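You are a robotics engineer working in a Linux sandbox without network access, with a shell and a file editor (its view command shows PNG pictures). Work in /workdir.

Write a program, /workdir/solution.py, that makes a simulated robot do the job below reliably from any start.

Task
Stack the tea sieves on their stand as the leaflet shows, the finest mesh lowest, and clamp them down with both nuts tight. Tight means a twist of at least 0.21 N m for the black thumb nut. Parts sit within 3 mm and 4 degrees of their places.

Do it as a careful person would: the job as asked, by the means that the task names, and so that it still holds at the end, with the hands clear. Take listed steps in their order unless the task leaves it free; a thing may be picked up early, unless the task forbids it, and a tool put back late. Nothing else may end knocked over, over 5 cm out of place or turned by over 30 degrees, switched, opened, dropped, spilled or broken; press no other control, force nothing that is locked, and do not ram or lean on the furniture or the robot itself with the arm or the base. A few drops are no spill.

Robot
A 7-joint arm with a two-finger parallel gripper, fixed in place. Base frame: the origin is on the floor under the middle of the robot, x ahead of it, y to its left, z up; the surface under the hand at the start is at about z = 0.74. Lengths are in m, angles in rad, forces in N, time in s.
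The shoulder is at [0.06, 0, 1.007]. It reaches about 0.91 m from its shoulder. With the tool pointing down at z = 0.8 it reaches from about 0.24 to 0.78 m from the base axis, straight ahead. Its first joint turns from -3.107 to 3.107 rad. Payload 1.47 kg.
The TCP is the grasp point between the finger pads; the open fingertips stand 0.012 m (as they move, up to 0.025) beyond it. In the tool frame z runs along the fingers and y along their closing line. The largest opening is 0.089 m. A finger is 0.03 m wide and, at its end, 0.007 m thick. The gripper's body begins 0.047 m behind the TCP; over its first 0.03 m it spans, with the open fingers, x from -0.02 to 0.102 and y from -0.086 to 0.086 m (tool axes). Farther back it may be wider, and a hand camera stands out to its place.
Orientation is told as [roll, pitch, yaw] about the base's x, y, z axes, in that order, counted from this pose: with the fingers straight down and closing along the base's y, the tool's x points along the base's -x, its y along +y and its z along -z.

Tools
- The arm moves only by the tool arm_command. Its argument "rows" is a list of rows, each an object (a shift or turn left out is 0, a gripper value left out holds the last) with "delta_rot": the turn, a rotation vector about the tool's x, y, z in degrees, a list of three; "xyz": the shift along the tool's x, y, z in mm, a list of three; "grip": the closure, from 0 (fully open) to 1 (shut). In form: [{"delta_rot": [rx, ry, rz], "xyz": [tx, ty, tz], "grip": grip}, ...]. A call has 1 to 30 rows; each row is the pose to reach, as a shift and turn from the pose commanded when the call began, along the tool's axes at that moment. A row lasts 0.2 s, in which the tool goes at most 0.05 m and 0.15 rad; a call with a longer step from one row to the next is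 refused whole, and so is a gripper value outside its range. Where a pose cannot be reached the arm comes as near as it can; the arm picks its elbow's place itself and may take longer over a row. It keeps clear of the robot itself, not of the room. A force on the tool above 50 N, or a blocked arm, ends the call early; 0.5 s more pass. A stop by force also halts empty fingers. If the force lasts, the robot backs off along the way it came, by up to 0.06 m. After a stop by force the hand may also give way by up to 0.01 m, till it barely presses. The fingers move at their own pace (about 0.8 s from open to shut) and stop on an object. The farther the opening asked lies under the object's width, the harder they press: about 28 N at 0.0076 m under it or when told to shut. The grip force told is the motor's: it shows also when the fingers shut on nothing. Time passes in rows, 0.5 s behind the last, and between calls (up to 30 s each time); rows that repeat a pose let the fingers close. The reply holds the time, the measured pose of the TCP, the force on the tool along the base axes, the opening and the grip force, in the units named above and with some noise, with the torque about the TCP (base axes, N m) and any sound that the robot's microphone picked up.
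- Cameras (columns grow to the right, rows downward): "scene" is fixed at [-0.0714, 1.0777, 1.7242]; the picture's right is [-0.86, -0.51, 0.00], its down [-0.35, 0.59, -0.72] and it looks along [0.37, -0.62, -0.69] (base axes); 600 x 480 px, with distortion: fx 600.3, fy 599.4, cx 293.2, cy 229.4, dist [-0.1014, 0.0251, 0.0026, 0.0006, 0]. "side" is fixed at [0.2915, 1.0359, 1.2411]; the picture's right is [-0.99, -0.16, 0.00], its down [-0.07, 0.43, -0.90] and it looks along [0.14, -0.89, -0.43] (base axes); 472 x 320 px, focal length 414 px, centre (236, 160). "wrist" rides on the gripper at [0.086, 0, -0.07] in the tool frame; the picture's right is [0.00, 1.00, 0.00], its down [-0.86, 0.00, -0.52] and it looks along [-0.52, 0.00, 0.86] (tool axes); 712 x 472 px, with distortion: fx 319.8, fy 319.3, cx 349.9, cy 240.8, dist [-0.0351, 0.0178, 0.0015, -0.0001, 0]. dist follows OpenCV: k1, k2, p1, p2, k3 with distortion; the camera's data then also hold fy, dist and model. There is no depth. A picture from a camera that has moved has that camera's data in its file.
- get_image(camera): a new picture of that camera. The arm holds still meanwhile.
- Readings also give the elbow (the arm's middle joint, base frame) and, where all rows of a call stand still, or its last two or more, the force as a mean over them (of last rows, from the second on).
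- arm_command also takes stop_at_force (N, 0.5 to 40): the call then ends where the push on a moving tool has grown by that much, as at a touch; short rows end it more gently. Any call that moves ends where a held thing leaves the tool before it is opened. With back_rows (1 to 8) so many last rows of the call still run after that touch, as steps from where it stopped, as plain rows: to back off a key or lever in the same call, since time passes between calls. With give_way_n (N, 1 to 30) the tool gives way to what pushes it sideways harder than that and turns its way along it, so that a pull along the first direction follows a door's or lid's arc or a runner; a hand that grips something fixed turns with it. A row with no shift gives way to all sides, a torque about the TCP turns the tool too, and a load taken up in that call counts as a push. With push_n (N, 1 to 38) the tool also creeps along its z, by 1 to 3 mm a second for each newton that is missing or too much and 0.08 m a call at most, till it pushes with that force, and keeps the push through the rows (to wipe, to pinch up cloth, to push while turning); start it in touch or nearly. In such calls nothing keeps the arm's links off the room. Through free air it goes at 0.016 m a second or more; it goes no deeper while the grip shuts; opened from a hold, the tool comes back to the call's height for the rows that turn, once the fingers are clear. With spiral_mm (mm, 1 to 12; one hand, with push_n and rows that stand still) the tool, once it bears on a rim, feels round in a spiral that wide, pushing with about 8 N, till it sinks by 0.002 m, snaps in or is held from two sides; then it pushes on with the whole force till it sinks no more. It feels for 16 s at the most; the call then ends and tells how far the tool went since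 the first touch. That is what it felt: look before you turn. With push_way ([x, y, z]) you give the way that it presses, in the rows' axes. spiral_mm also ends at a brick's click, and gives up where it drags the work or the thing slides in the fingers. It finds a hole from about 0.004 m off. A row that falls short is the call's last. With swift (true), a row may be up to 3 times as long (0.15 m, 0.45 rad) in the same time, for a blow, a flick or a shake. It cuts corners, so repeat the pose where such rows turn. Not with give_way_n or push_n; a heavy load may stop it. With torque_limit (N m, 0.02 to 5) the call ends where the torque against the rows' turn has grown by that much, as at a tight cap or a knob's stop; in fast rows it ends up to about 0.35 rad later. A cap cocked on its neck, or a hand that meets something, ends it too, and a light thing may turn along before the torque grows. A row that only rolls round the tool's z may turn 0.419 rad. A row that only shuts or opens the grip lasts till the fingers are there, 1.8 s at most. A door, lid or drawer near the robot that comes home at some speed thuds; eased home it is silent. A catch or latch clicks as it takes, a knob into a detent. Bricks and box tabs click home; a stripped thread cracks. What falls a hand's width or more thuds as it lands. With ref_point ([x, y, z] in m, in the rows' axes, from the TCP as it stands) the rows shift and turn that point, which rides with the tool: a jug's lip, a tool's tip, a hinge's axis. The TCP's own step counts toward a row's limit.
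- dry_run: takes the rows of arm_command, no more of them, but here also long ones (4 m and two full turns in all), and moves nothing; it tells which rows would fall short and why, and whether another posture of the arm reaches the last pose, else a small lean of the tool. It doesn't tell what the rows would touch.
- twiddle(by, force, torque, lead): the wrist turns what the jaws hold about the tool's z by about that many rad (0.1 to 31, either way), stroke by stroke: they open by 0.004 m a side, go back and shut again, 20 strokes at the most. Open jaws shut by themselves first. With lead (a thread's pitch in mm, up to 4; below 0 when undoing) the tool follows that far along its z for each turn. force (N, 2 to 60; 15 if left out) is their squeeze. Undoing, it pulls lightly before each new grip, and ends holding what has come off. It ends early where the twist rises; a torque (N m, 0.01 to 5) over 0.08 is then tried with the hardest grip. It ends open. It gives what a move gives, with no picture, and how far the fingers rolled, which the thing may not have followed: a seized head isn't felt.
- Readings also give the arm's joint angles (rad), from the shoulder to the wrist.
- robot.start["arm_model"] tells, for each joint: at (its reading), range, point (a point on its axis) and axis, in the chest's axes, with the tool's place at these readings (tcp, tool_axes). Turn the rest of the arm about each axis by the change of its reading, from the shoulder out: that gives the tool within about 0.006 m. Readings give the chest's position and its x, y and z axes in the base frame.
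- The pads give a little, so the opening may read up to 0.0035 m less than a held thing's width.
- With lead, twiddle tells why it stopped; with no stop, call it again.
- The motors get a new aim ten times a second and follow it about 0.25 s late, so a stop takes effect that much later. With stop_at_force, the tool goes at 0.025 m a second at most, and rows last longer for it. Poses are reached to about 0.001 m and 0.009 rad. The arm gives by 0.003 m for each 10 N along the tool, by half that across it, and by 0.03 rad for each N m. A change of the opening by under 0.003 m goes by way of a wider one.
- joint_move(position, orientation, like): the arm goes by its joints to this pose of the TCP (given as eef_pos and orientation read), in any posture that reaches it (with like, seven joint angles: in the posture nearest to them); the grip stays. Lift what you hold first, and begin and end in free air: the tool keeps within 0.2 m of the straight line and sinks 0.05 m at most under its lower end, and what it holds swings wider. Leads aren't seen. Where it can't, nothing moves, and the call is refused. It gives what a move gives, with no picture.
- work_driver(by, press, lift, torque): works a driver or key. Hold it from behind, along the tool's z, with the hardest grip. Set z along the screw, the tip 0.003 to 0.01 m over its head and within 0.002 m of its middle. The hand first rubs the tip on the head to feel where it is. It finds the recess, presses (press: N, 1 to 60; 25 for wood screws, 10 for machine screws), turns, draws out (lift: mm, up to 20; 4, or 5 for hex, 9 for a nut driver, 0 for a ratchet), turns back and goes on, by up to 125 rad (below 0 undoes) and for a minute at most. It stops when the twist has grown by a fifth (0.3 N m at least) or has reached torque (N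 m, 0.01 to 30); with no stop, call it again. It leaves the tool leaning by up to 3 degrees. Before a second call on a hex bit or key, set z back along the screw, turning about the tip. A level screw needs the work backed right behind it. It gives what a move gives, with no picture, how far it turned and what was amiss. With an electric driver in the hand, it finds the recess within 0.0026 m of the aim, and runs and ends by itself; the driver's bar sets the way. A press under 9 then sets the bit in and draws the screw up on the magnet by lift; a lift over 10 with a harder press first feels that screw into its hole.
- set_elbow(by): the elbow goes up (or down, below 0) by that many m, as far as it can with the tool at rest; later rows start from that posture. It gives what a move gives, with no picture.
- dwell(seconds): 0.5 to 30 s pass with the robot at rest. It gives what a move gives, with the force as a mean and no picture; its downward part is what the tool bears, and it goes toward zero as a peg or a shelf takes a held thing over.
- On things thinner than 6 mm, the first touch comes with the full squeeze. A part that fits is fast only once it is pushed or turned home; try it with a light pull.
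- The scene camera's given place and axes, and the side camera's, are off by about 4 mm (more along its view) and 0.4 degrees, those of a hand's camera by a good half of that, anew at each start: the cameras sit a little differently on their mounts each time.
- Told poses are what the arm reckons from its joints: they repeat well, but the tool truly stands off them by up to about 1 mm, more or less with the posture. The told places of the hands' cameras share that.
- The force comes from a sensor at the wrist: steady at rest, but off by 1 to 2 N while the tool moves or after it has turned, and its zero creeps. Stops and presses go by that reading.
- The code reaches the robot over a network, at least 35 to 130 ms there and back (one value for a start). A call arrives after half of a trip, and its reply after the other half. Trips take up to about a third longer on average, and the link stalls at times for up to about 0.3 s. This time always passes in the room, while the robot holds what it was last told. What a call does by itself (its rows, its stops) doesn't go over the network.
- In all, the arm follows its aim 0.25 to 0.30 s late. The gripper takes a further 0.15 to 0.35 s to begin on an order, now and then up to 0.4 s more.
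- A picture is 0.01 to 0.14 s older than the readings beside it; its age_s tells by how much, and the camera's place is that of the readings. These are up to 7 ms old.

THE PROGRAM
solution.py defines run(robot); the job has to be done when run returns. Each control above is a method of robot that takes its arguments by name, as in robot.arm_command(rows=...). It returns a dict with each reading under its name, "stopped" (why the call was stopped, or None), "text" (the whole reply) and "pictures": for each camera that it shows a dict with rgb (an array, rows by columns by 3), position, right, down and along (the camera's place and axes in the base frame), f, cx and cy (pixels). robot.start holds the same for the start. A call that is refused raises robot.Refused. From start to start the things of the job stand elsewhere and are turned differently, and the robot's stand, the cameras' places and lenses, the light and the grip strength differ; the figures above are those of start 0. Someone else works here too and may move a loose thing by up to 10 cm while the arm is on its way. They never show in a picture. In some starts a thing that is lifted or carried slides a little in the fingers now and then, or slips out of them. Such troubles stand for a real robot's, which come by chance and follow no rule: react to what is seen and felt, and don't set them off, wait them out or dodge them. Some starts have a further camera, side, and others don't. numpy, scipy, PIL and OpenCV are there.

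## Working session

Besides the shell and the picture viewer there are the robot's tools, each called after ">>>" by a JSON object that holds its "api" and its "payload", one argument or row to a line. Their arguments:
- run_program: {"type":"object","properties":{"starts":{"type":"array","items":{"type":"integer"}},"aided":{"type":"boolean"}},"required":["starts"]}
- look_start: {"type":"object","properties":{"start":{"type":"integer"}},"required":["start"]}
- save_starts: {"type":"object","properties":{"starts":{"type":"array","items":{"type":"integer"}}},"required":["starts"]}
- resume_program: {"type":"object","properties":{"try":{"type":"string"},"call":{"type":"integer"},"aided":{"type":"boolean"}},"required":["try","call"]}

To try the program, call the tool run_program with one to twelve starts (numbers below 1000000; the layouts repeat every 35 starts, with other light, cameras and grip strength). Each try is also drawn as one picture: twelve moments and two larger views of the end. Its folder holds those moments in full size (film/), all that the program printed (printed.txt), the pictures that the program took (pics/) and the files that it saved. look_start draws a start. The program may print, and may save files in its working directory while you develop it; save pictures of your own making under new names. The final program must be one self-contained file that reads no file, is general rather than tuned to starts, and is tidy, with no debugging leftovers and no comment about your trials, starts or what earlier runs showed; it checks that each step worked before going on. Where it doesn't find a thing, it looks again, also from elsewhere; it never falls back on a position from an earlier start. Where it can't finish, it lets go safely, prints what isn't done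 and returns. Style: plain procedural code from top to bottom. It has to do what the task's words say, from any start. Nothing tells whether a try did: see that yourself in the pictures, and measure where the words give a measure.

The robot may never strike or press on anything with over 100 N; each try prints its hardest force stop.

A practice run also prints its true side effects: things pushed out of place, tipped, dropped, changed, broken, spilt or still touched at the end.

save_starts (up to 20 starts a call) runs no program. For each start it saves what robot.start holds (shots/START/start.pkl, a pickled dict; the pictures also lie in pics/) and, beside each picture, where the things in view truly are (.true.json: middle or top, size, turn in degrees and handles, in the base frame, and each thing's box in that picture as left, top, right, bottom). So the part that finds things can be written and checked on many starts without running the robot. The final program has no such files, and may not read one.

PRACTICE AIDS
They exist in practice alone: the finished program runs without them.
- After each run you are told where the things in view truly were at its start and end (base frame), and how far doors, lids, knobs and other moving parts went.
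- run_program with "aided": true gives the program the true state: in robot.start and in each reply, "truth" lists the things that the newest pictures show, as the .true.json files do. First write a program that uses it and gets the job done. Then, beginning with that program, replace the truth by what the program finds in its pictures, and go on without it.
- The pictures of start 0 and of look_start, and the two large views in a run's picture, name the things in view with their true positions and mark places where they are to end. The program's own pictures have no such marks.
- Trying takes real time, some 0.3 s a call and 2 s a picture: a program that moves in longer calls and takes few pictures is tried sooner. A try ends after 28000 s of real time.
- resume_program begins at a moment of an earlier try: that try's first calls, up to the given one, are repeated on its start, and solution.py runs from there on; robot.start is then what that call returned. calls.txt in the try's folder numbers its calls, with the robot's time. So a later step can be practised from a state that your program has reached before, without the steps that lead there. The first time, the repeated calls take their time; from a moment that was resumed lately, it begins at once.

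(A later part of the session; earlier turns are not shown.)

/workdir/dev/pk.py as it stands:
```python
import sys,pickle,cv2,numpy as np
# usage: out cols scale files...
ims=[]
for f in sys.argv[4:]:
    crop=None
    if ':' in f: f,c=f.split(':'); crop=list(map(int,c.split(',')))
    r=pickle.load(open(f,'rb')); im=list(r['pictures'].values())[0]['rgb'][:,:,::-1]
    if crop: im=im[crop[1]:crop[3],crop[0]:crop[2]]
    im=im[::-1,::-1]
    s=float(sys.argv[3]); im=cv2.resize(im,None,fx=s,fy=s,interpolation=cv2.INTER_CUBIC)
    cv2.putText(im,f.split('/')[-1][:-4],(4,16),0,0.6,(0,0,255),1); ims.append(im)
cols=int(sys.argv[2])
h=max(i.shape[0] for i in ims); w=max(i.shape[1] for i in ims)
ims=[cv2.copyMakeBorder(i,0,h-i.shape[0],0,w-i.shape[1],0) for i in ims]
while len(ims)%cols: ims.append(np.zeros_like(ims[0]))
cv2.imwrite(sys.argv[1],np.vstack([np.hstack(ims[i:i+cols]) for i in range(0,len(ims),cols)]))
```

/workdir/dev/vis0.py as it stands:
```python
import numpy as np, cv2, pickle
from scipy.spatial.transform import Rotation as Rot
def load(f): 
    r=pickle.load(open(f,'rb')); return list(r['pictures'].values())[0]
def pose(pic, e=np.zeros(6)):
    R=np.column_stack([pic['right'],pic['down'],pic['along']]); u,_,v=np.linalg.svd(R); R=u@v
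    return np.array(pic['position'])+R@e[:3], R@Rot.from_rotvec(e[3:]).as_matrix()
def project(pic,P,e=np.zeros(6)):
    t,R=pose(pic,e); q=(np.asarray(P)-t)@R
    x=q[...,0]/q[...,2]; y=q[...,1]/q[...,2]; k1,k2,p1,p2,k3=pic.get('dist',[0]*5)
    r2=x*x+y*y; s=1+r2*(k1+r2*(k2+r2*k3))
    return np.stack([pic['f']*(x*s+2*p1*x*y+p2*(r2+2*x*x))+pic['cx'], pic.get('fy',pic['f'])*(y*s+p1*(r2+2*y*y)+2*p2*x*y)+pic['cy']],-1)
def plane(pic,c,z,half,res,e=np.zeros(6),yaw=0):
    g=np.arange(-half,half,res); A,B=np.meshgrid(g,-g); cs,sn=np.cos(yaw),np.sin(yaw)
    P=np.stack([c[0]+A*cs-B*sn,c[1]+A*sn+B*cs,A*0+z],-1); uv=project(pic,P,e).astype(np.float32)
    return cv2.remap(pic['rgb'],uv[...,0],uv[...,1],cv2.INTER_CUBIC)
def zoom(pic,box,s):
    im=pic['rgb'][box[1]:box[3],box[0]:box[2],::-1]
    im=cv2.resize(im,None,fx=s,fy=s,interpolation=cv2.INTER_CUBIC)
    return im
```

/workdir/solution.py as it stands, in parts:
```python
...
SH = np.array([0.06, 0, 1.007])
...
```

View /workdir/view/a.png

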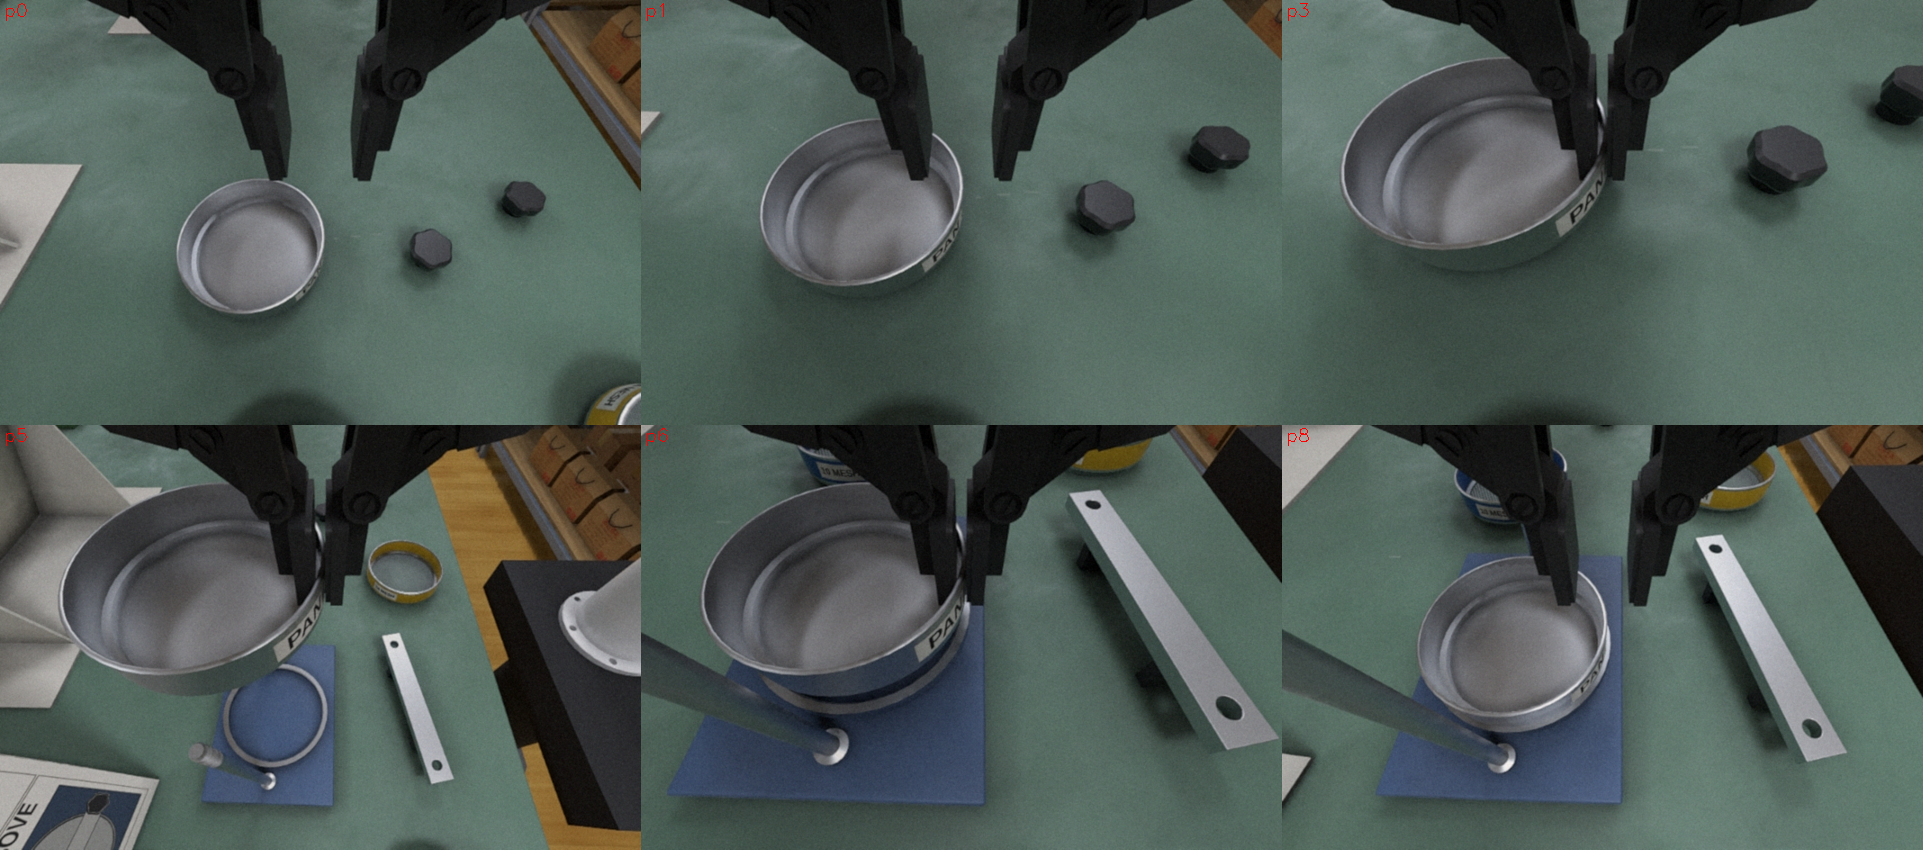

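View /workdir/runs/005_start0/film.png

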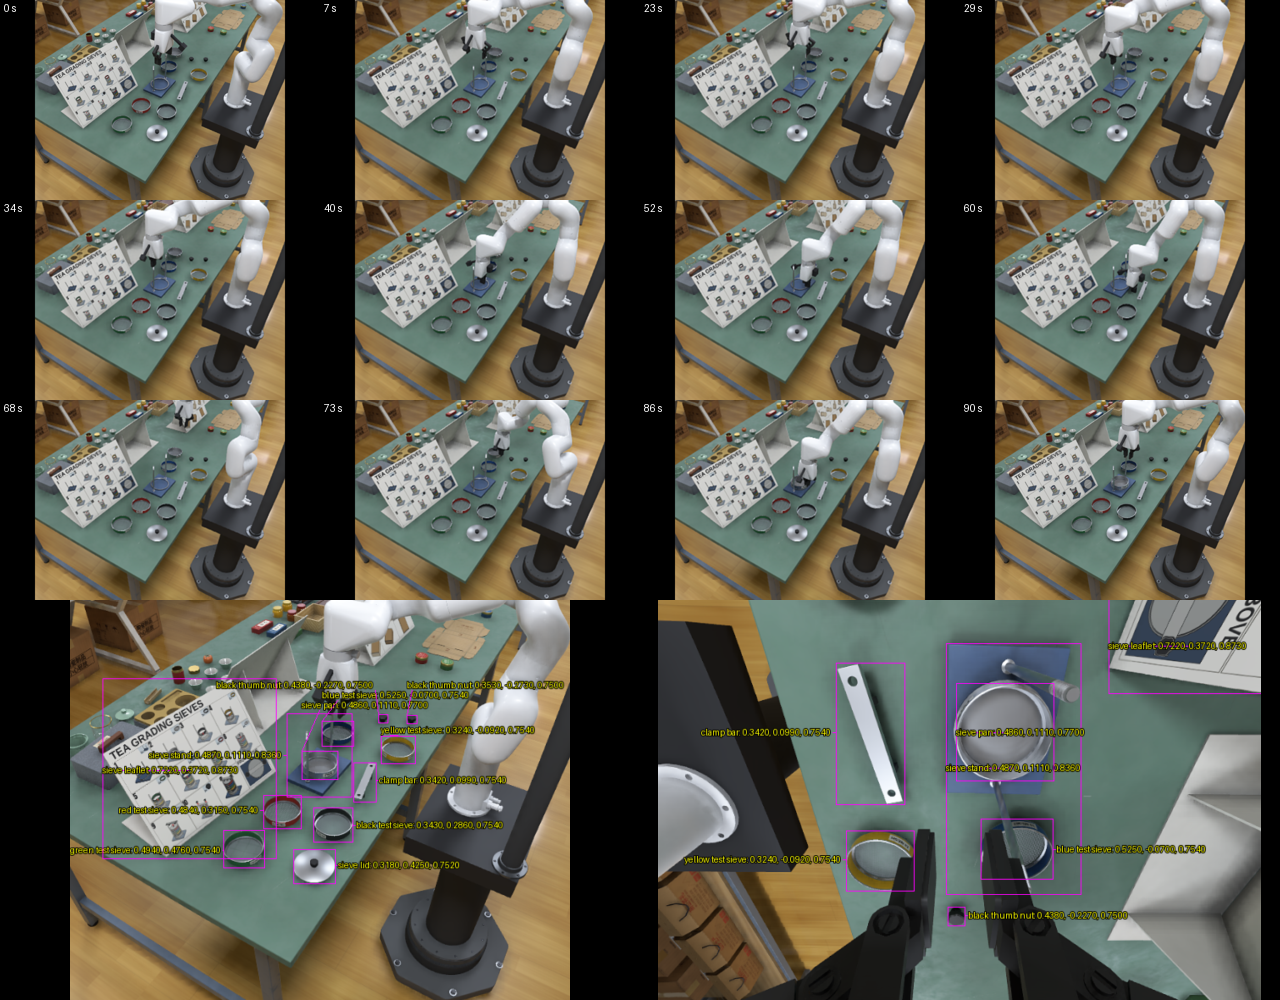

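```bash
cd /workdir; cat >> dev/vis0.py <<'EOF'
from scipy.ndimage import map_coordinates, gaussian_filter1d
from scipy.optimize import least_squares
def hits(pic, img, P, T, N, reach, kind, e):
    uv=project(pic,P,e); t=project(pic,P+1e-4*T,e)-uv; t/=np.linalg.norm(t,axis=1)[:,None]
    n=t[:,::-1]*[1,-1]; n*=np.sign(((project(pic,P+1e-4*N,e)-uv)*n).sum(1))[:,None]
    s=np.arange(-reach-3,reach+3.01,0.25); prof=0
    for a in (-1,0,1):
        q=uv[:,None]+s[None,:,None]*n[:,None]+a*t[:,None]
        prof=prof+map_coordinates(img,[q[...,1],q[...,0]],order=1,mode='nearest')/3
    if kind=='ridge': g=-gaussian_filter1d(prof,5,axis=1,order=2)*16*2
    else: g=kind*gaussian_filter1d(prof,3,axis=1,order=1)*4
    g=g[:,11:-11]; s=s[11:-11]
    k=g[:,1:-1].argmax(1)+1; i=np.arange(len(k)); a,b,c=g[i,k-1],g[i,k],g[i,k+1]
    off=s[k]+0.25*np.clip(0.5*(a-c)/np.minimum(a-2*b+c,-1e-9),-1,1)
    h,w=img.shape
    ok=(b>a)&(b>c)&(uv[:,0]>5)&(uv[:,0]<w-5)&(uv[:,1]>5)&(uv[:,1]<h-5)
    return uv+off[:,None]*n, n, b*ok
def circle(c,r,n=72):
    a=np.arange(n)*2*np.pi/n; N=np.stack([np.cos(a),np.sin(a),0*a],1); T=np.stack([-np.sin(a),np.cos(a),0*a],1)
    return np.asarray(c)+r*N,T,N
def seg(a,b,nrm,n=20):
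    a=np.array(a);b=np.array(b); s=np.linspace(0.05,0.95,n)[:,None]
    return a+s*(b-a), np.tile((b-a)/np.linalg.norm(b-a),(n,1)), np.tile(nrm,(n,1))
EOF
cat > dev/fitstand.py <<'EOF'
import sys; sys.path.insert(0,'dev')
from vis0 import *
pics=[load(f'runs/005_start0/s{k}{j}.pkl') for k in range(4) for j in range(2)]+[load(f'runs/004_start0/a{k}.pkl') for k in range(3)]
names='x y yaw zr ri ro rod rr L W ex ey ez ax ay az zt zp'.split()
x=np.array([.487,.111,np.radians(-91),.762,.05,.055,.066,.003,.085,.062,0,0,0,0,0,0,.933,.754])
def model(x,pic):
    c=np.array([x[0],x[1],0]); u=np.array([np.cos(x[2]),np.sin(x[2]),0]); v=np.array([-u[1],u[0],0]); Z=np.array([0,0,1.])
    out=[('r',1,*circle(c+Z*x[3],x[4])),('r',-1,*circle(c+Z*x[3],x[5]))]
    for a,b,l,w in [(u,v,x[8],x[9]),(-u,v,x[8],x[9]),(v,u,x[9],x[8]),(-v,u,x[9],x[8])]:
        m=c+a*l+Z*x[17]
        if (pic['position']-(np.array([.487,.111,0])+a*(0.085 if l>0.07 else .062)))@a<-0.01: out.append(('b',-1,*seg(m-b*w,m+b*w,a)))
    return out
for pic in pics:
    f=pic['rgb'].astype(np.float32); pic['r']=f[...,0]; pic['b']=(f[...,2]-f[...,1])*2
free=[0,1,2,3,4,5,8,9,10,11,12,13,14,15,17]
for reach in (5,3,2,2):
    obs=[]
    for pic in pics:
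        obs.append([hits(pic,pic[ch],P,T,N,reach,sg,x[10:16]) for ch,sg,P,T,N in model(x,pic)])
    def res(y,per=False):
        z=x.copy(); z[free]=y; out=[]
        for pic,o in zip(pics,obs):
            out.append(np.concatenate([(((project(pic,m[2],z[10:16])-q)*n).sum(1))[g>6] for m,(q,n,g) in zip(model(z,pic),o)]))
        return out if per else np.concatenate(out)
    r=least_squares(res,x[free],loss='cauchy',f_scale=0.4,x_scale=1e-3); x[free]=r.x
    print([ (len(a),round(float(np.median(abs(a))),2)) for a in res(r.x,True)])
print({n:round(v,5) for n,v in zip(names,x.tolist())})
np.save('dev/e0.npy',x[10:16])
tiles=[]
for pic in pics:
    row=[]
    for s in (1,-1):
        c=x[:2]+s*.066*np.array([np.cos(x[2]),np.sin(x[2])])
        im=plane(pic,c,.933,.012,.00015,x[10:16],x[2])[:,:,::-1].copy(); cv2.drawMarker(im,(80,80),(0,0,255),0,10); cv2.circle(im,(80,80),int(.004/.00015),(0,0,255)); row.append(im)
    tiles.append(np.vstack(row))
cv2.imwrite('view/a.png',np.hstack(tiles))
EOF
python3 dev/fitstand.py
```

```text
[(203, 0.3), (220, 0.31), (201, 0.22), (220, 0.25), (202, 0.31), (221, 0.16), (200, 0.23), (221, 0.13), (202, 0.26), (221, 0.19), (178, 0.23)]
[(204, 0.28), (222, 0.29), (198, 0.21), (220, 0.27), (201, 0.31), (222, 0.15), (201, 0.22), (222, 0.13), (202, 0.25), (220, 0.19), (181, 0.21)]
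[(202, 0.27), (221, 0.29), (198, 0.21), (220, 0.27), (201, 0.32), (222, 0.15), (200, 0.22), (221, 0.13), (201, 0.25), (220, 0.19), (181, 0.21)]
[(202, 0.27), (221, 0.29), (198, 0.21), (220, 0.27), (201, 0.32), (222, 0.15), (200, 0.22), (221, 0.13), (201, 0.25), (220, 0.19), (181, 0.21)]
{'x': 0.48677, 'y': 0.11062, 'yaw': -1.59597, 'zr': 0.76227, 'ri': 0.04913, 'ro': 0.05406, 'rod': 0.066, 'rr': 0.003, 'L': 0.08491, 'W': 0.06197, 'ex': -0.00303, 'ey': 0.00233, 'ez': -0.00064, 'ax': 0.00264, 'ay': 0.00259, 'az': 0.00023, 'zt': 0.933, 'zp': 0.75332}
```

View /workdir/view/a.png

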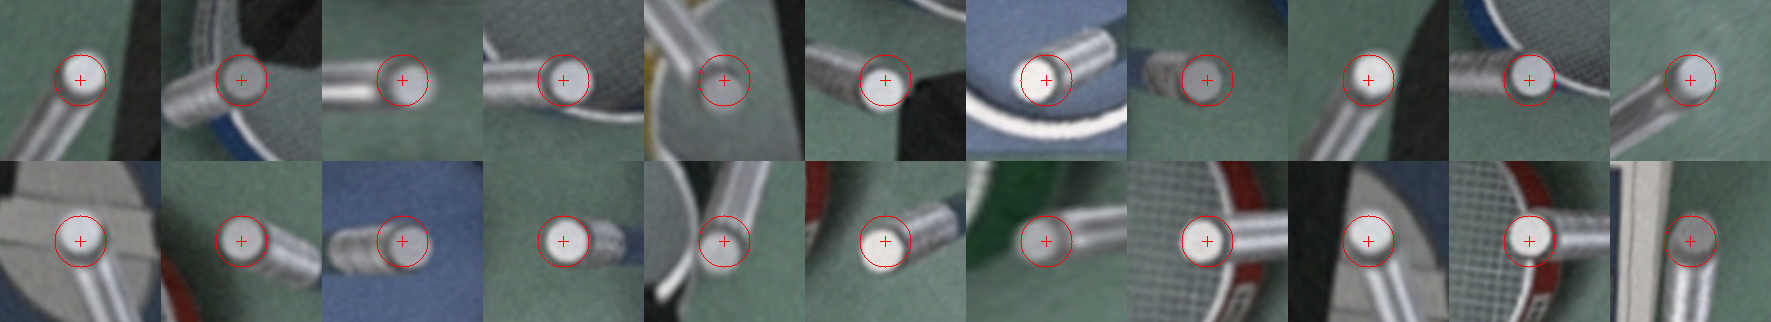

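```bash
cd /workdir; cat > dev/lib1.py <<'EOF'
import numpy as np, cv2, pickle, math
from scipy.spatial.transform import Rotation as Rot
R0 = np.diag([-1.0, 1.0, -1.0]); SH = np.array([0.06, 0, 1.007]); UP = np.array([0,0,1.0])
S = {}
def wrap(a): return (a + np.pi) % (2*np.pi) - np.pi
def rot_of(o): return Rot.from_euler('xyz', o).as_matrix() @ R0
def ori_of(R): return Rot.from_matrix(R @ R0.T).as_euler('xyz')
def down(yaw, pitch=0.0): return Rot.from_euler('z', yaw).as_matrix() @ Rot.from_euler('y', pitch).as_matrix() @ R0
def note(r, sync=False):
    S['r'] = r
    S['p'] = np.array(r['eef_pos']); S['R'] = rot_of(r['orientation'])
    if sync or r['stopped']: S['cp'], S['cR'] = S['p'], S['R']
    return r
def err(): return np.round((S['p']-S['cp'])*1000,1), np.round(Rot.from_matrix(S['R']@S['cR'].T).as_rotvec()*1000,0)
def move(robot, p, R=None, grip=None, step=0.045, hold=0, **kw):
    R = S['cR'] if R is None else R; p = np.array(p, float)
    while True:
        d = S['cR'].T @ (p - S['cp']); rv = Rot.from_matrix(S['cR'].T @ R).as_rotvec()
        n = max(1, math.ceil(np.linalg.norm(d)/step - 1e-6), math.ceil(np.linalg.norm(rv)/0.14)); m = min(n, 30-hold)
        rows = [dict(xyz=(d*1000*(i+1)/n).tolist(), delta_rot=np.degrees(rv*(i+1)/n).tolist()) for i in range(m)]
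        if grip is not None:
            for r in rows: r['grip'] = grip
        rows += [rows[-1]]*hold
        S['cp'] = S['cp'] + S['cR'] @ d*m/n; S['cR'] = S['cR'] @ Rot.from_rotvec(rv*m/n).as_matrix()
        r = note(robot.arm_command(rows=rows, **kw))
        if m == n or r['stopped']: return r
def shot(robot, name, cam='wrist'):
    r = robot.get_image(camera=cam); pickle.dump(r, open(name + '.pkl', 'wb')); return r
def thing(r, name, k=0):
    t = [t for t in r['truth'] if t['name'] == name]
    return [(a['centre'], a['yaw'], a['tilt'], a['foot_top_z']) for a in t]
def posture(p, R):
    z = R[:, 2]; f = np.array(p) - 0.247*z - SH
    az = math.atan2(f[1], f[0]); u = np.array([math.cos(az), math.sin(az), 0])
    lean = math.atan2(z @ u, -z[2])
    r = f @ u - 0.076*math.cos(lean); h = f[2] - 0.076*math.sin(lean)
    a, b = 0.2977, 0.3512; d = min(math.hypot(r, h), a+b-1e-4)
    up = math.atan2(r, h) - math.acos((a*a+d*d-b*b)/(2*a*d))
    inner = math.acos((a*a+b*b-d*d)/(2*a*b))
    j2 = up - 0.1773; j4 = np.pi - inner + 0.1773 + 0.2225
    j6 = np.pi - (j2 + j4) + lean
    yaw = math.atan2(-R[0, 1], R[1, 1])
    return [az, j2, 0, j4, 0, j6, wrap(az - yaw - np.pi)]
def jmove(robot, p, R):
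    q = posture(p, R); S['cp'], S['cR'] = np.array(p, float), R
    return note(robot.joint_move(position=[float(x) for x in p], orientation=ori_of(R).tolist(), like=[float(x) for x in q]))
KNOWN = ('clock','eef_pos','orientation','ft_force','moment','gripper_width','grip_force','joint angles','elbow','chest position','chest axes',"joints allow a turn about the tool's z of")
def brief(tag, r):
    print(tag, r['clock'], r['eef_pos'], r['orientation'], 'F', r['ft_force'], 'M', r['moment'], 'w', r['gripper_width'], r['grip_force'], [l[:300] for l in r['text'].split('\n') if l.split(':')[0] not in KNOWN], [k for k in r if k not in KNOWN+('stopped','text','truth','pictures')])
def grip(robot, g, n=1): return note(robot.arm_command(rows=[dict(grip=g)]*n))
def touch(robot, depth, f=3, step=0.001): return move(robot, S['cp']-UP*depth, step=step, stop_at_force=f)
EOF
cat > dev/e4.py <<'EOF'
def run(robot):
    note(robot.start, True)
    T = robot.start['truth']
    def g(n): return np.array([t for t in T if t['name']==n][0]['centre'])
    st = np.array([0.4868, 0.1106, 0]); R = down(np.radians(-91.4))
    jmove(robot, [0.45, 0.11, 1.02], R); print(err())
    for d in [0,0,0.0003,0.0003,-0.0003,0.001,0.001,-0.001,0.003,0.003,-0.003,0.01,0.01,-0.01,0.03,-0.03]:
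        move(robot, S['cp']+[d,0,0]); print(d, err())
    for d in [0.03,0.03,-0.03,-0.03]:
        move(robot, S['cp']+[0,0,d], hold=3); print('hold', d, err())
    for d in [0.01,0.01,-0.01,-0.01]:
        move(robot, S['cp']+[0,0,d], step=0.001); print('slow', d, err())
    grip(robot, 0.75)
    top = 0.762
    for name, off in [('sieve pan',(0,0.001)),('black test sieve',(0,0.002)),('yellow test sieve',(0.002,0)),('green test sieve',(-0.002,0)),('blue test sieve',(0,0)),('red test sieve',(0,0))]:
        c = g(name); P = np.array([c[0],c[1],0.778]) - R[:,1]*0.0505
        jmove(robot, P+UP*0.21, R)
        move(robot, P+UP*0.04); shot(robot, name[:-6].replace(' ','')+'_0')
        move(robot, P); brief('grip', grip(robot, 1))
        move(robot, P+UP*0.21)
        Q = st - R[:,1]*0.0505 + [*off, 0]
        jmove(robot, Q+UP*0.99, R); r = shot(robot, name[:-6].replace(' ','')+'_1'); print(name, thing(r,name))
        brief('over', move(robot, Q+UP*(top+0.038+0.005)))
        brief('t', touch(robot, 0.015, 8)); r = shot(robot, name[:-6].replace(' ','')+'_2'); print(thing(r,name))
        brief('push', note(robot.arm_command(rows=[{}]*3, push_n=8, spiral_mm=4), True)); r = shot(robot, name[:-6].replace(' ','')+'_3'); print(thing(r,name))
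        brief('open', grip(robot, 0.75))
        move(robot, S['cp']+UP*0.04); r = shot(robot, name[:-6].replace(' ','')+'_4'); print(thing(r,name), thing(r,'sieve stand'))
        move(robot, Q+UP*0.99)
        top += 0.022
EOF
cat dev/lib1.py dev/e4.py > solution.py
```

```text
(no output)
```

>>> {"api": "run_program", "payload": {
  "starts": [0],
  "aided": true
}}

```text
start 0: the program ran to its end; ended at 265 s after 128 calls; force stops 0; side effects: sieves yellow is still touched; picture: runs/006_start0/film.png
truly, at the start (base frame, m): sieve stand middle [0.487, 0.111, 0.836], turned -91.0 degrees; sieve pan middle [0.567, -0.23, 0.754], turned 120.0 degrees; black test sieve middle [0.343, 0.286, 0.754], turned 168.0 degrees; yellow test sieve middle [0.324, -0.092, 0.754], turned -99.0 degrees; green test sieve middle [0.494, 0.476, 0.754], turned 14.0 degrees; blue test sieve middle [0.525, -0.07, 0.754], turned -68.0 degrees; red test sieve middle [0.484, 0.315, 0.754], turned 82.0 degrees; sieve lid middle [0.318, 0.425, 0.752], turned -83.0 degrees; clamp bar middle [0.342, 0.099, 0.754], turned 101.0 degrees; black thumb nut middle [0.353, -0.273, 0.75], turned 149.0 degrees; black thumb nut middle [0.438, -0.227, 0.75], turned -12.0 degrees; sieve leaflet middle [0.722, 0.372, 0.873], turned -98.0 degrees
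truly, at the end (base frame, m): sieve stand middle [0.487, 0.111, 0.836], turned -91.0 degrees; sieve pan middle [0.486, 0.111, 0.77], turned 120.0 degrees; black test sieve middle [0.486, 0.111, 0.792], turned 170.0 degrees; yellow test sieve middle [0.157, -0.122, 0.691], turned -122.0 degrees; green test sieve middle [0.486, 0.111, 0.814], turned 7.0 degrees; blue test sieve middle [0.487, 0.111, 0.836], turned -64.0 degrees; red test sieve middle [0.486, 0.109, 0.858], turned 80.0 degrees; sieve lid middle [0.318, 0.425, 0.752], turned -83.0 degrees; clamp bar middle [0.342, 0.099, 0.754], turned 101.0 degrees; black thumb nut middle [0.353, -0.273, 0.75], turned 149.0 degrees; black thumb nut middle [0.438, -0.227, 0.75], turned -12.0 degrees; sieve leaflet middle [0.722, 0.372, 0.873], turned -98.0 degrees
4], 15.0, 0, [0.8, 0.828])]
open 184.6 [0.4339, 0.1109, 0.8377] [0.0, 0.0, -1.594] F [0.1, 0.3, -0.1] M [-0.03, 0.01, 0.0] w 0.022 0.0 ['mean force: [0.13, 0.27, 0.02]'] ['mean force']
[([0.484, 0.11, 0.814], 15.0, 0, [0.8, 0.828])] [([0.487, 0.111, 0.836], -91.0, 0, [0.74, 0.933])]
grip 193.5 [0.4741, -0.0688, 0.7782] [-0.002, 0.002, -1.595] F [-0.2, -0.1, 0.1] M [-0.03, -0.02, -0.02] w 0.0048 26.7 ['mean force: [0.12, 0.09, -0.03]'] ['mean force']
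blue test sieve [([0.486, 0.111, 0.96], -64.0, 1, [0.945, 0.974])]
over 199.4 [0.4368, 0.1124, 0.8935] [-0.002, 0.002, -1.594] F [0.2, 0.1, -1.5] M [-0.01, 0.08, 0.0] w 0.0044 26.4 [] []
t 203.1 [0.437, 0.1119, 0.8783] [-0.004, 0.002, -1.594] F [0.0, 0.2, -0.9] M [-0.03, 0.04, 0.0] w 0.0044 26.6 [] []
[([0.486, 0.111, 0.848], -64.0, 1, [0.833, 0.862])]
push 221.4 [0.4367, 0.1115, 0.865] [0.007, 0.002, -1.585] F [0.8, 2.3, 6.8] M [-0.04, -0.02, -0.01] w 0.0044 26.8 ['mean force: [-0.09, -0.06, 6.65]', 'the tool went since the first touch: [-0.0002, -0.0002, -0.0008]'] ['mean force', 'the tool went since the first touch']
[([0.486, 0.111, 0.836], -64.0, 0, [0.822, 0.851])]
open 224.1 [0.4363, 0.111, 0.8649] [0.002, 0.0, -1.585] F [-0.3, 0.3, 0.1] M [-0.05, -0.03, 0.0] w 0.022 0.0 ['mean force: [-0.06, 0.3, 0.38]'] ['mean force']
[([0.485, 0.111, 0.836], -64.0, 0, [0.822, 0.85])] [([0.487, 0.111, 0.836], -91.0, 0, [0.74, 0.933])]
grip 232.9 [0.4333, 0.3165, 0.778] [0.0, 0.0, -1.593] F [-0.4, 0.3, 0.0] M [-0.02, -0.02, 0.02] w 0.0048 26.5 ['mean force: [-0.32, 0.34, 0.13]'] ['mean force']
red test sieve [([0.486, 0.112, 0.962], 80.0, 0, [0.948, 0.976])]
over 238.8 [0.4368, 0.1122, 0.9155] [0.003, -0.002, -1.599] F [-0.2, 0.2, -1.0] M [-0.02, 0.03, 0.01] w 0.0044 26.3 [] []
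t 242.4 [0.4368, 0.1119, 0.9001] [0.003, -0.002, -1.599] F [0.2, 0.0, -1.0] M [0.01, 0.08, 0.0] w 0.0044 26.0 [] []
[([0.486, 0.111, 0.872], 80.0, 0, [0.858, 0.886])]
push 260.7 [0.4378, 0.1109, 0.8848] [0.005, 0.003, -1.604] F [1.5, 1.5, 6.1] M [0.02, -0.04, 0.01] w 0.0044 25.9 ['mean force: [-0.77, -0.15, 6.46]', 'the tool went since the first touch: [0.0003, -0.0013, -0.0011]'] ['mean force', 'the tool went since the first touch']
[([0.487, 0.109, 0.858], 80.0, 0, [0.844, 0.873])]
open 262.9 [0.4375, 0.1107, 0.8848] [0.001, 0.002, -1.602] F [-0.1, 0.3, 0.2] M [-0.04, -0.02, -0.01] w 0.022 0.0 ['mean force: [-0.05, 0.08, 0.36]'] ['mean force']
[([0.486, 0.109, 0.858], 80.0, 0, [0.844, 0.872])] [([0.487, 0.111, 0.836], -91.0, 0, [0.74, 0.933])]
```

```bash
cd /workdir; cat runs/006_start0/printed.txt | sed 's/array//g; s/the force on the tool changed by as much as was asked; the commanded pose now lies on the row.s line, as far along as the tool got/F/' | cut -c1-420 | head -60
```

```text
(([-0.2,  0.1, -0.1]), ([ 0.,  2., -2.]))
0 (([-0.1,  0.2,  0. ]), ([-2.,  2.,  2.]))
0 (([-0.1,  0.2,  0. ]), ([-2.,  2.,  2.]))
0.0003 (([-0.4,  0.2,  0. ]), ([-2.,  2.,  2.]))
0.0003 (([-0.7,  0.2,  0. ]), ([-2.,  2.,  2.]))
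-0.0003 (([-0.4,  0.2,  0. ]), ([-2.,  2.,  2.]))
0.001 (([ 0.3, -0.4, -0.1]), ([-2.,  2.,  2.]))
0.001 (([-0.1,  0.2, -0.2]), ([-2.,  2.,  2.]))
-0.001 (([ 0.2, -0.2, -0.1]), ([0., 2., 2.]))
0.003 (([-0.1, -0.1, -0.2]), ([-2.,  2.,  2.]))
0.003 (([-0.2,  0.2, -0.4]), ([-2.,  2.,  2.]))
-0.003 (([ 0.6, -0.2, -0.4]), ([-2.,  2.,  2.]))
0.01 (([-0.1, -0.4, -0.3]), ([-2.,  3.,  2.]))
0.01 (([ 0.3, -0.5, -0.4]), ([-2.,  4.,  0.]))
-0.01 (([-0.4,  0.3, -0.4]), ([-2.,  2.,  1.]))
0.03 (([ 0.4, -0.7,  0.2]), ([-2.,  4.,  1.]))
-0.03 (([-0. ,  0.2, -0.5]), ([-2.,  0.,  1.]))
hold 0.03 (([-0. ,  0. , -0.2]), ([-2.,  2.,  1.]))
hold 0.03 (([ 0.3, -0.2, -0.4]), ([-2.,  2.,  1.]))
hold -0.03 (([-0.4, -0.2,  0. ]), ([-2.,  2.,  1.]))
hold -0.03 (([-0.4,  0. ,  0.3]), ([-2.,  2.,  1.]))
slow 0.01 (([-0.3,  0. ,  0. ]), ([0., 2., 1.]))
slow 0.01 (([-0.6,  0. , -0.1]), ([0., 2., 1.]))
slow -0.01 (([-0.3,  0.2, -0.4]), ([-2.,  2.,  1.]))
slow -0.01 (([-0. ,  0. ,  0.1]), ([-2.,  2.,  1.]))
grip 41.1 [0.5168, -0.2288, 0.7781] [-0.002, -0.002, -1.594] F [0.8, 1.1, 0.2] M [-0.17, 0.16, 0.01] w 0.0048 26.2 ['mean force: [0.78, 1.05, 0.53]'] ['mean force']
sieve pan [([0.485, 0.113, 0.966], 121.0, 0, [0.952, 0.98])]
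over 46.3 [0.4362, 0.1125, 0.8056] [-0.004, -0.002, -1.593] F [0.7, 1.0, -0.5] M [-0.15, 0.15, 0.01] w 0.0048 26.6 [] []
t 50.3 [0.437, 0.113, 0.7941] [-0.002, 0.0, -1.593] F [-0.2, -0.1, 0.1] M [0.03, -0.02, -0.02] w 0.0048 26.8 ["stopped in row 15: F"] ['stopped in row 15']
[([0.487, 0.112, 0.77], 120.0, 0, [0.756, 0.784])]
push 67.6 [0.4368, 0.1104, 0.7932] [-0.007, 0.016, -1.544] F [-0.5, -4.3, 7.6] M [0.06, 0.01, -0.06] w 0.0048 26.8 ['mean force: [-0.21, -0.66, 6.76]', 'the tool went since the first touch: [-0.0005, -0.0025, -0.0006]'] ['mean force', 'the tool went since the first touch']
[([0.486, 0.112, 0.77], 123.0, 0, [0.756, 0.784])]
open 69.8 [0.4366, 0.1103, 0.7932] [-0.007, 0.016, -1.546] F [-0.1, 0.1, 0.1] M [-0.01, 0.0, 0.0] w 0.022 0.1 ['mean force: [0.13, -0.08, 0.24]'] ['mean force']
[([0.486, 0.112, 0.77], 123.0, 0, [0.756, 0.784])] [([0.487, 0.111, 0.836], -91.0, 0, [0.74, 0.933])]
grip 78.5 [0.2928, 0.2872, 0.7777] [0.0, 0.0, -1.595] F [0.3, 0.1, 0.0] M [-0.02, 0.02, -0.01] w 0.0044 26.2 ['mean force: [0.21, -0.03, 0.21]'] ['mean force']
black test sieve [([0.485, 0.114, 0.967], 169.0, 0, [0.953, 0.981])]
over 84.2 [0.4355, 0.1145, 0.828] [-0.002, 0.0, -1.595] F [0.2, 0.2, -0.8] M [-0.02, 0.08, 0.0] w 0.0044 26.4 [] []
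t 87.8 [0.4367, 0.114, 0.8156] [0.002, 0.0, -1.599] F [-0.6, -3.3, 4.4] M [0.02, -0.01, -0.08] w 0.0044 26.2 [] []
[([0.486, 0.113, 0.792], 169.0, 0, [0.778, 0.806])]
push 104.4 [0.4333, 0.1062, 0.8153] [0.03, -0.002, -1.52] F [8.5, 0.3, 8.0] M [-0.05, -0.35, 0.17] w 0.0048 26.5 ['mean force: [0.57, -0.85, 6.72]', 'the tool went since the first touch: [-0.0032, -0.0077, -0.0004]'] ['mean force', 'the tool went since the first touch']
[([0.483, 0.109, 0.795], 174.0, 3, [0.777, 0.812])]
open 107.6 [0.4341, 0.1062, 0.8142] [0.0, 0.003, -1.527] F [-0.2, 0.1, 0.0] M [-0.01, -0.02, 0.0] w 0.022 0.1 ['mean force: [0.19, -0.15, -0.2]'] ['mean force']
[([0.485, 0.11, 0.792], 174.0, 0, [0.778, 0.806])] [([0.487, 0.111, 0.836], -91.0, 0, [0.74, 0.933])]
grip 115.2 [0.273, -0.0904, 0.7778] [-0.002, -0.002, -1.593] F [-0.2, 0.4, -0.2] M [-0.02, -0.04, 0.02] w 0.0048 26.3 ['mean force: [-0.19, 0.04, -0.1]'] ['mean force']
yellow test sieve [([0.157, -0.122, 0.691], -122.0, 76, [0.618, 0.764])]
over 120.8 [0.4391, 0.1095, 0.8492] [-0.002, -0.001, -1.593] F [-0.4, -0.2, -0.3] M [0.02, -0.06, -0.01] w 0.0 23.1 [] []
t 125.2 [0.4391, 0.1108, 0.8346] [-0.002, -0.001, -1.593] F [0.0, 0.1, 0.0] M [-0.01, 0.01, 0.0] w 0.0 22.7 [] []
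[([0.157, -0.122, 0.691], -122.0, 76, [0.618, 0.764])]
push 142.8 [0.4449, 0.1124, 0.8299] [-0.007, -0.002, -1.593] F [-3.3, 1.6, 8.0] M [-0.03, 0.18, -0.01] w 0.0 22.8 ['mean force: [-1.91, 0.48, 7.81]', 'the tool went since the first touch: [0.0049, 0.0014, -0.0001]'] ['mean force', 'the tool went since the first touch']
[([0.157, -0.122, 0.691], -122.0, 76, [0.618, 0.764])]
open 145.2 [0.4441, 0.111, 0.83] [-0.009, -0.002, -1.595] F [0.2, -0.1, -0.1] M [0.0, 0.04, 0.0] w 0.022 0.1 ['mean force: [0.39, 0.21, 0.67]'] ['mean force']
[([0.157, -0.122, 0.691], -122.0, 76, [0.618, 0.764])] [([0.487, 0.111, 0.836], -91.0, 0, [0.74, 0.933])]
grip 155.0 [0.4438, 0.4776, 0.7788] [0.0, 0.002, -1.597] F [-0.6, -0.3, 1.9] M [-0.05, -0.01, 0.01] w 0.0048 26.6 ['mean force: [0.03, 0.28, 0.14]'] ['mean force']
green test sieve [([0.484, 0.111, 0.965], 14.0, 0, [0.95, 0.979])]
over 160.2 [0.4343, 0.1119, 0.8705] [-0.002, 0.0, -1.595] F [0.0, 0.1, -0.9] M [-0.02, 0.06, 0.0] w 0.0048 26.5 [] []
t 163.8 [0.4344, 0.1119, 0.8555] [0.0, 0.0, -1.595] F [-0.2, -0.1, -0.9] M [0.01, 0.02, 0.0] w 0.0048 26.3 [] []
[([0.484, 0.111, 0.83], 14.0, 1, [0.816, 0.845])]
push 182.4 [0.4348, 0.1116, 0.8379] [0.003, 0.002, -1.595] F [-0.1, 2.0, 7.6] M [-0.02, 0.09, -0.04] w 0.0048 26.1 ['mean force: [1.18, -0.58, 6.35]', 'the tool went since the first touch: [0.0002, 0.0, -0.0009]'] ['mean force', 'the tool went since the first touch']
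[([0.484, 0.111, 0.814], 15.0, 0, [0.8, 0.828])]
open 184.6 [0.4339, 0.1109, 0.8377] [0.0, 0.0, -1.594] F [0.1, 0.3, -0.1] M [-0.03, 0.01, 0.0] w 0.022 0.0 ['mean force: [0.13, 0.27, 0.02]'] ['mean force']
```

```bash
cd /workdir; P=runs/006_start0; ls $P/film; sed -n 66,82p $P/calls.txt; python3 dev/pk.py view/a.png 3 0.8 $P/yellowtest_0.pkl $P/yellowtest_1.pkl $P/blacktest_2.pkl
```

```text
00_0s.png
01_11s.png
02_27s.png
03_39s.png
04_68s.png
05_79s.png
06_111s.png
07_125s.png
08_160s.png
09_192s.png
10_235s.png
11_265s.png
66 116.9 s arm_command
67 117.8 s joint_move
68 117.9 s get_image
69 120.8 s arm_command
70 125.2 s arm_command
71 125.3 s get_image
72 142.8 s arm_command
73 142.9 s get_image
74 145.2 s arm_command
75 146.0 s arm_command
76 146.1 s get_image
77 147.4 s arm_command
78 149.4 s joint_move
79 151.6 s arm_command
80 151.7 s get_image
81 152.8 s arm_command
82 155.0 s arm_command
```

View /workdir/runs/006_start0/film.png

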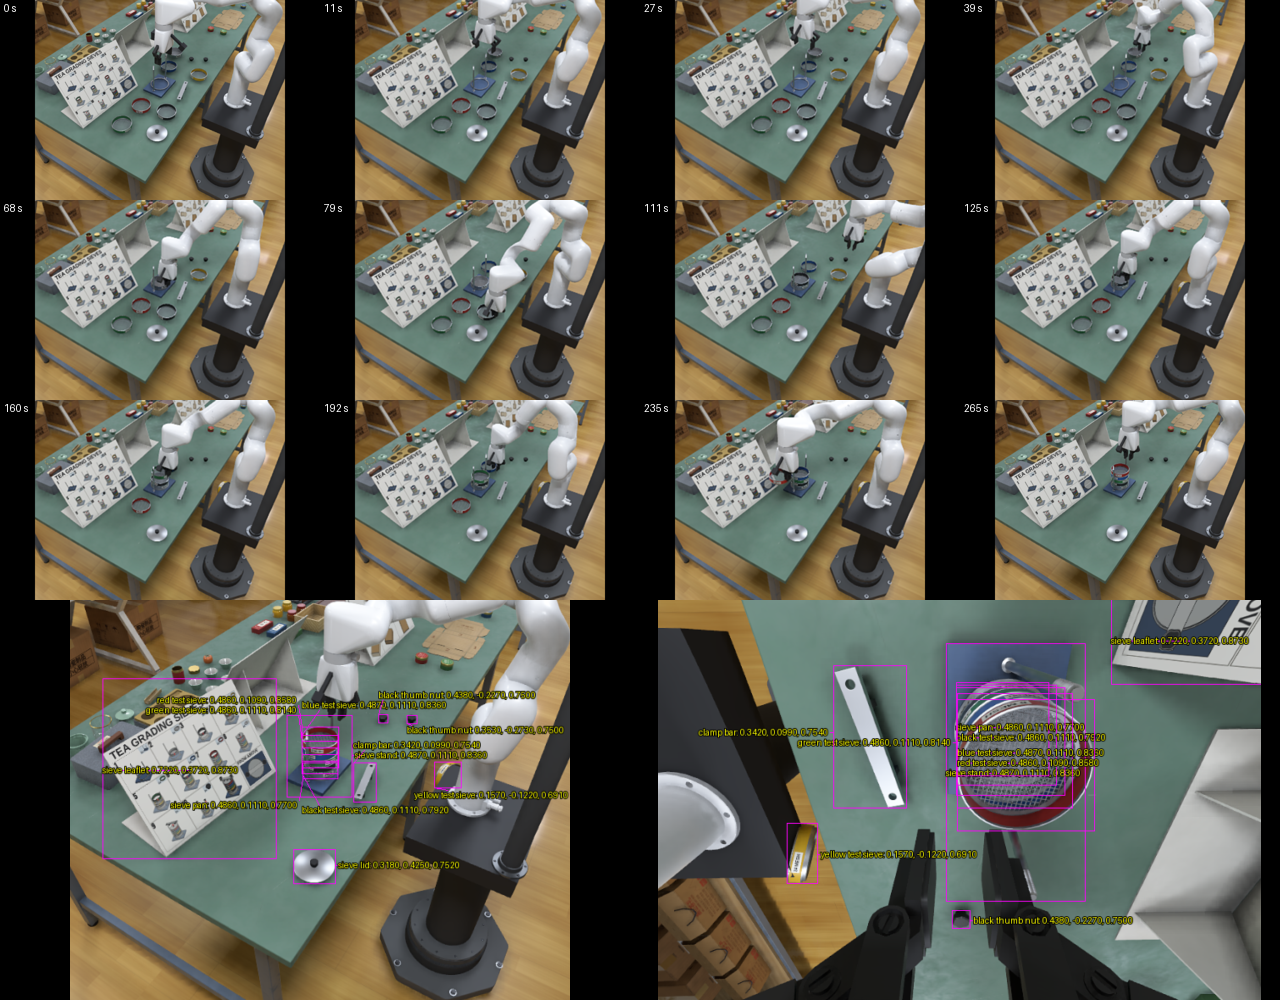

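```bash
cd /workdir; cat > dev/e5.py <<'EOF'
def run(robot):
    note(robot.start, True); brief('start', robot.start)
    R = down(np.radians(-91.4)); st = np.array([0.4868, 0.1106, 0])
    r = shot(robot, 'a'); print(thing(r, 'yellow test sieve'))
    Q = st - R[:,1]*0.0505 + [0.002,0,0.99]
    r = jmove(robot, Q, R); brief('j', r); print(r['stopped'])
    for k in range(6):
        r = shot(robot, f'b{k}', 'scene'); print(thing(r, 'yellow test sieve'))
EOF
cat dev/lib1.py dev/e5.py > solution.py
```

```text
(no output)
```

>>> {"api": "resume_program", "payload": {
  "try": "runs/006_start0",
  "call": 66,
  "aided": true
}}

```text
start 0: the program ran to its end; ended at 119 s after 8 calls; force stops 0; side effects: sieves yellow is still touched; picture: runs/007_start0/film.png
truly, at the start (base frame, m): sieve stand middle [0.487, 0.111, 0.836], turned -91.0 degrees; sieve pan middle [0.567, -0.23, 0.754], turned 120.0 degrees; black test sieve middle [0.343, 0.286, 0.754], turned 168.0 degrees; yellow test sieve middle [0.324, -0.092, 0.754], turned -99.0 degrees; green test sieve middle [0.494, 0.476, 0.754], turned 14.0 degrees; blue test sieve middle [0.525, -0.07, 0.754], turned -68.0 degrees; red test sieve middle [0.484, 0.315, 0.754], turned 82.0 degrees; sieve lid middle [0.318, 0.425, 0.752], turned -83.0 degrees; clamp bar middle [0.342, 0.099, 0.754], turned 101.0 degrees; black thumb nut middle [0.353, -0.273, 0.75], turned 149.0 degrees; black thumb nut middle [0.438, -0.227, 0.75], turned -12.0 degrees; sieve leaflet middle [0.722, 0.372, 0.873], turned -98.0 degrees
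truly, at the end (base frame, m): sieve stand middle [0.487, 0.111, 0.836], turned -91.0 degrees; sieve pan middle [0.486, 0.11, 0.77], turned 125.0 degrees; black test sieve middle [0.485, 0.11, 0.792], turned 174.0 degrees; yellow test sieve middle [0.157, -0.122, 0.691], turned -122.0 degrees; green test sieve middle [0.494, 0.476, 0.754], turned 14.0 degrees; blue test sieve middle [0.525, -0.07, 0.754], turned -68.0 degrees; red test sieve middle [0.484, 0.315, 0.754], turned 82.0 degrees; sieve lid middle [0.318, 0.425, 0.752], turned -83.0 degrees; clamp bar middle [0.342, 0.099, 0.754], turned 101.0 degrees; black thumb nut middle [0.353, -0.273, 0.75], turned 149.0 degrees; black thumb nut middle [0.438, -0.227, 0.75], turned -12.0 degrees
start 116.9 [0.273, -0.0909, 0.988] [0.0, -0.003, -1.593] F [-0.2, 0.0, -0.4] M [-0.01, -0.02, 0.0] w 0.0 16.0 ['heard: thud'] ['heard', 'arm_model']
[([0.159, -0.119, 0.69], -121.0, 79, [0.616, 0.764])]
j 117.8 [0.2738, -0.091, 0.988] [-0.002, -0.001, -1.593] F [-0.1, 0.1, -0.5] M [-0.01, -0.01, -0.01] w 0.0 22.8 ['stopped: the held thing left the tool; the commanded pose is now the measured one'] []
the held thing left the tool; the commanded pose is now the measured one
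[([0.157, -0.122, 0.691], -122.0, 76, [0.618, 0.764])]
[([0.157, -0.122, 0.691], -122.0, 76, [0.618, 0.764])]
[([0.157, -0.122, 0.691], -122.0, 76, [0.618, 0.764])]
[([0.157, -0.122, 0.691], -122.0, 76, [0.618, 0.764])]
[([0.157, -0.122, 0.691], -122.0, 76, [0.618, 0.764])]
[([0.157, -0.122, 0.691], -122.0, 76, [0.618, 0.764])]
```

```bash
cd /workdir; cat > dev/e5.py <<'EOF'
def run(robot):
    note(robot.start, True); brief('start', robot.start); print(robot.start['joint angles'])
    for k in range(11):
        r = move(robot, S['cp']+UP*0.02, step=0.01); brief('up', r)
        r = shot(robot, f'b{k}'); print(thing(r, 'yellow test sieve'))
EOF
cat dev/lib1.py dev/e5.py > solution.py
```

```text
(no output)
```

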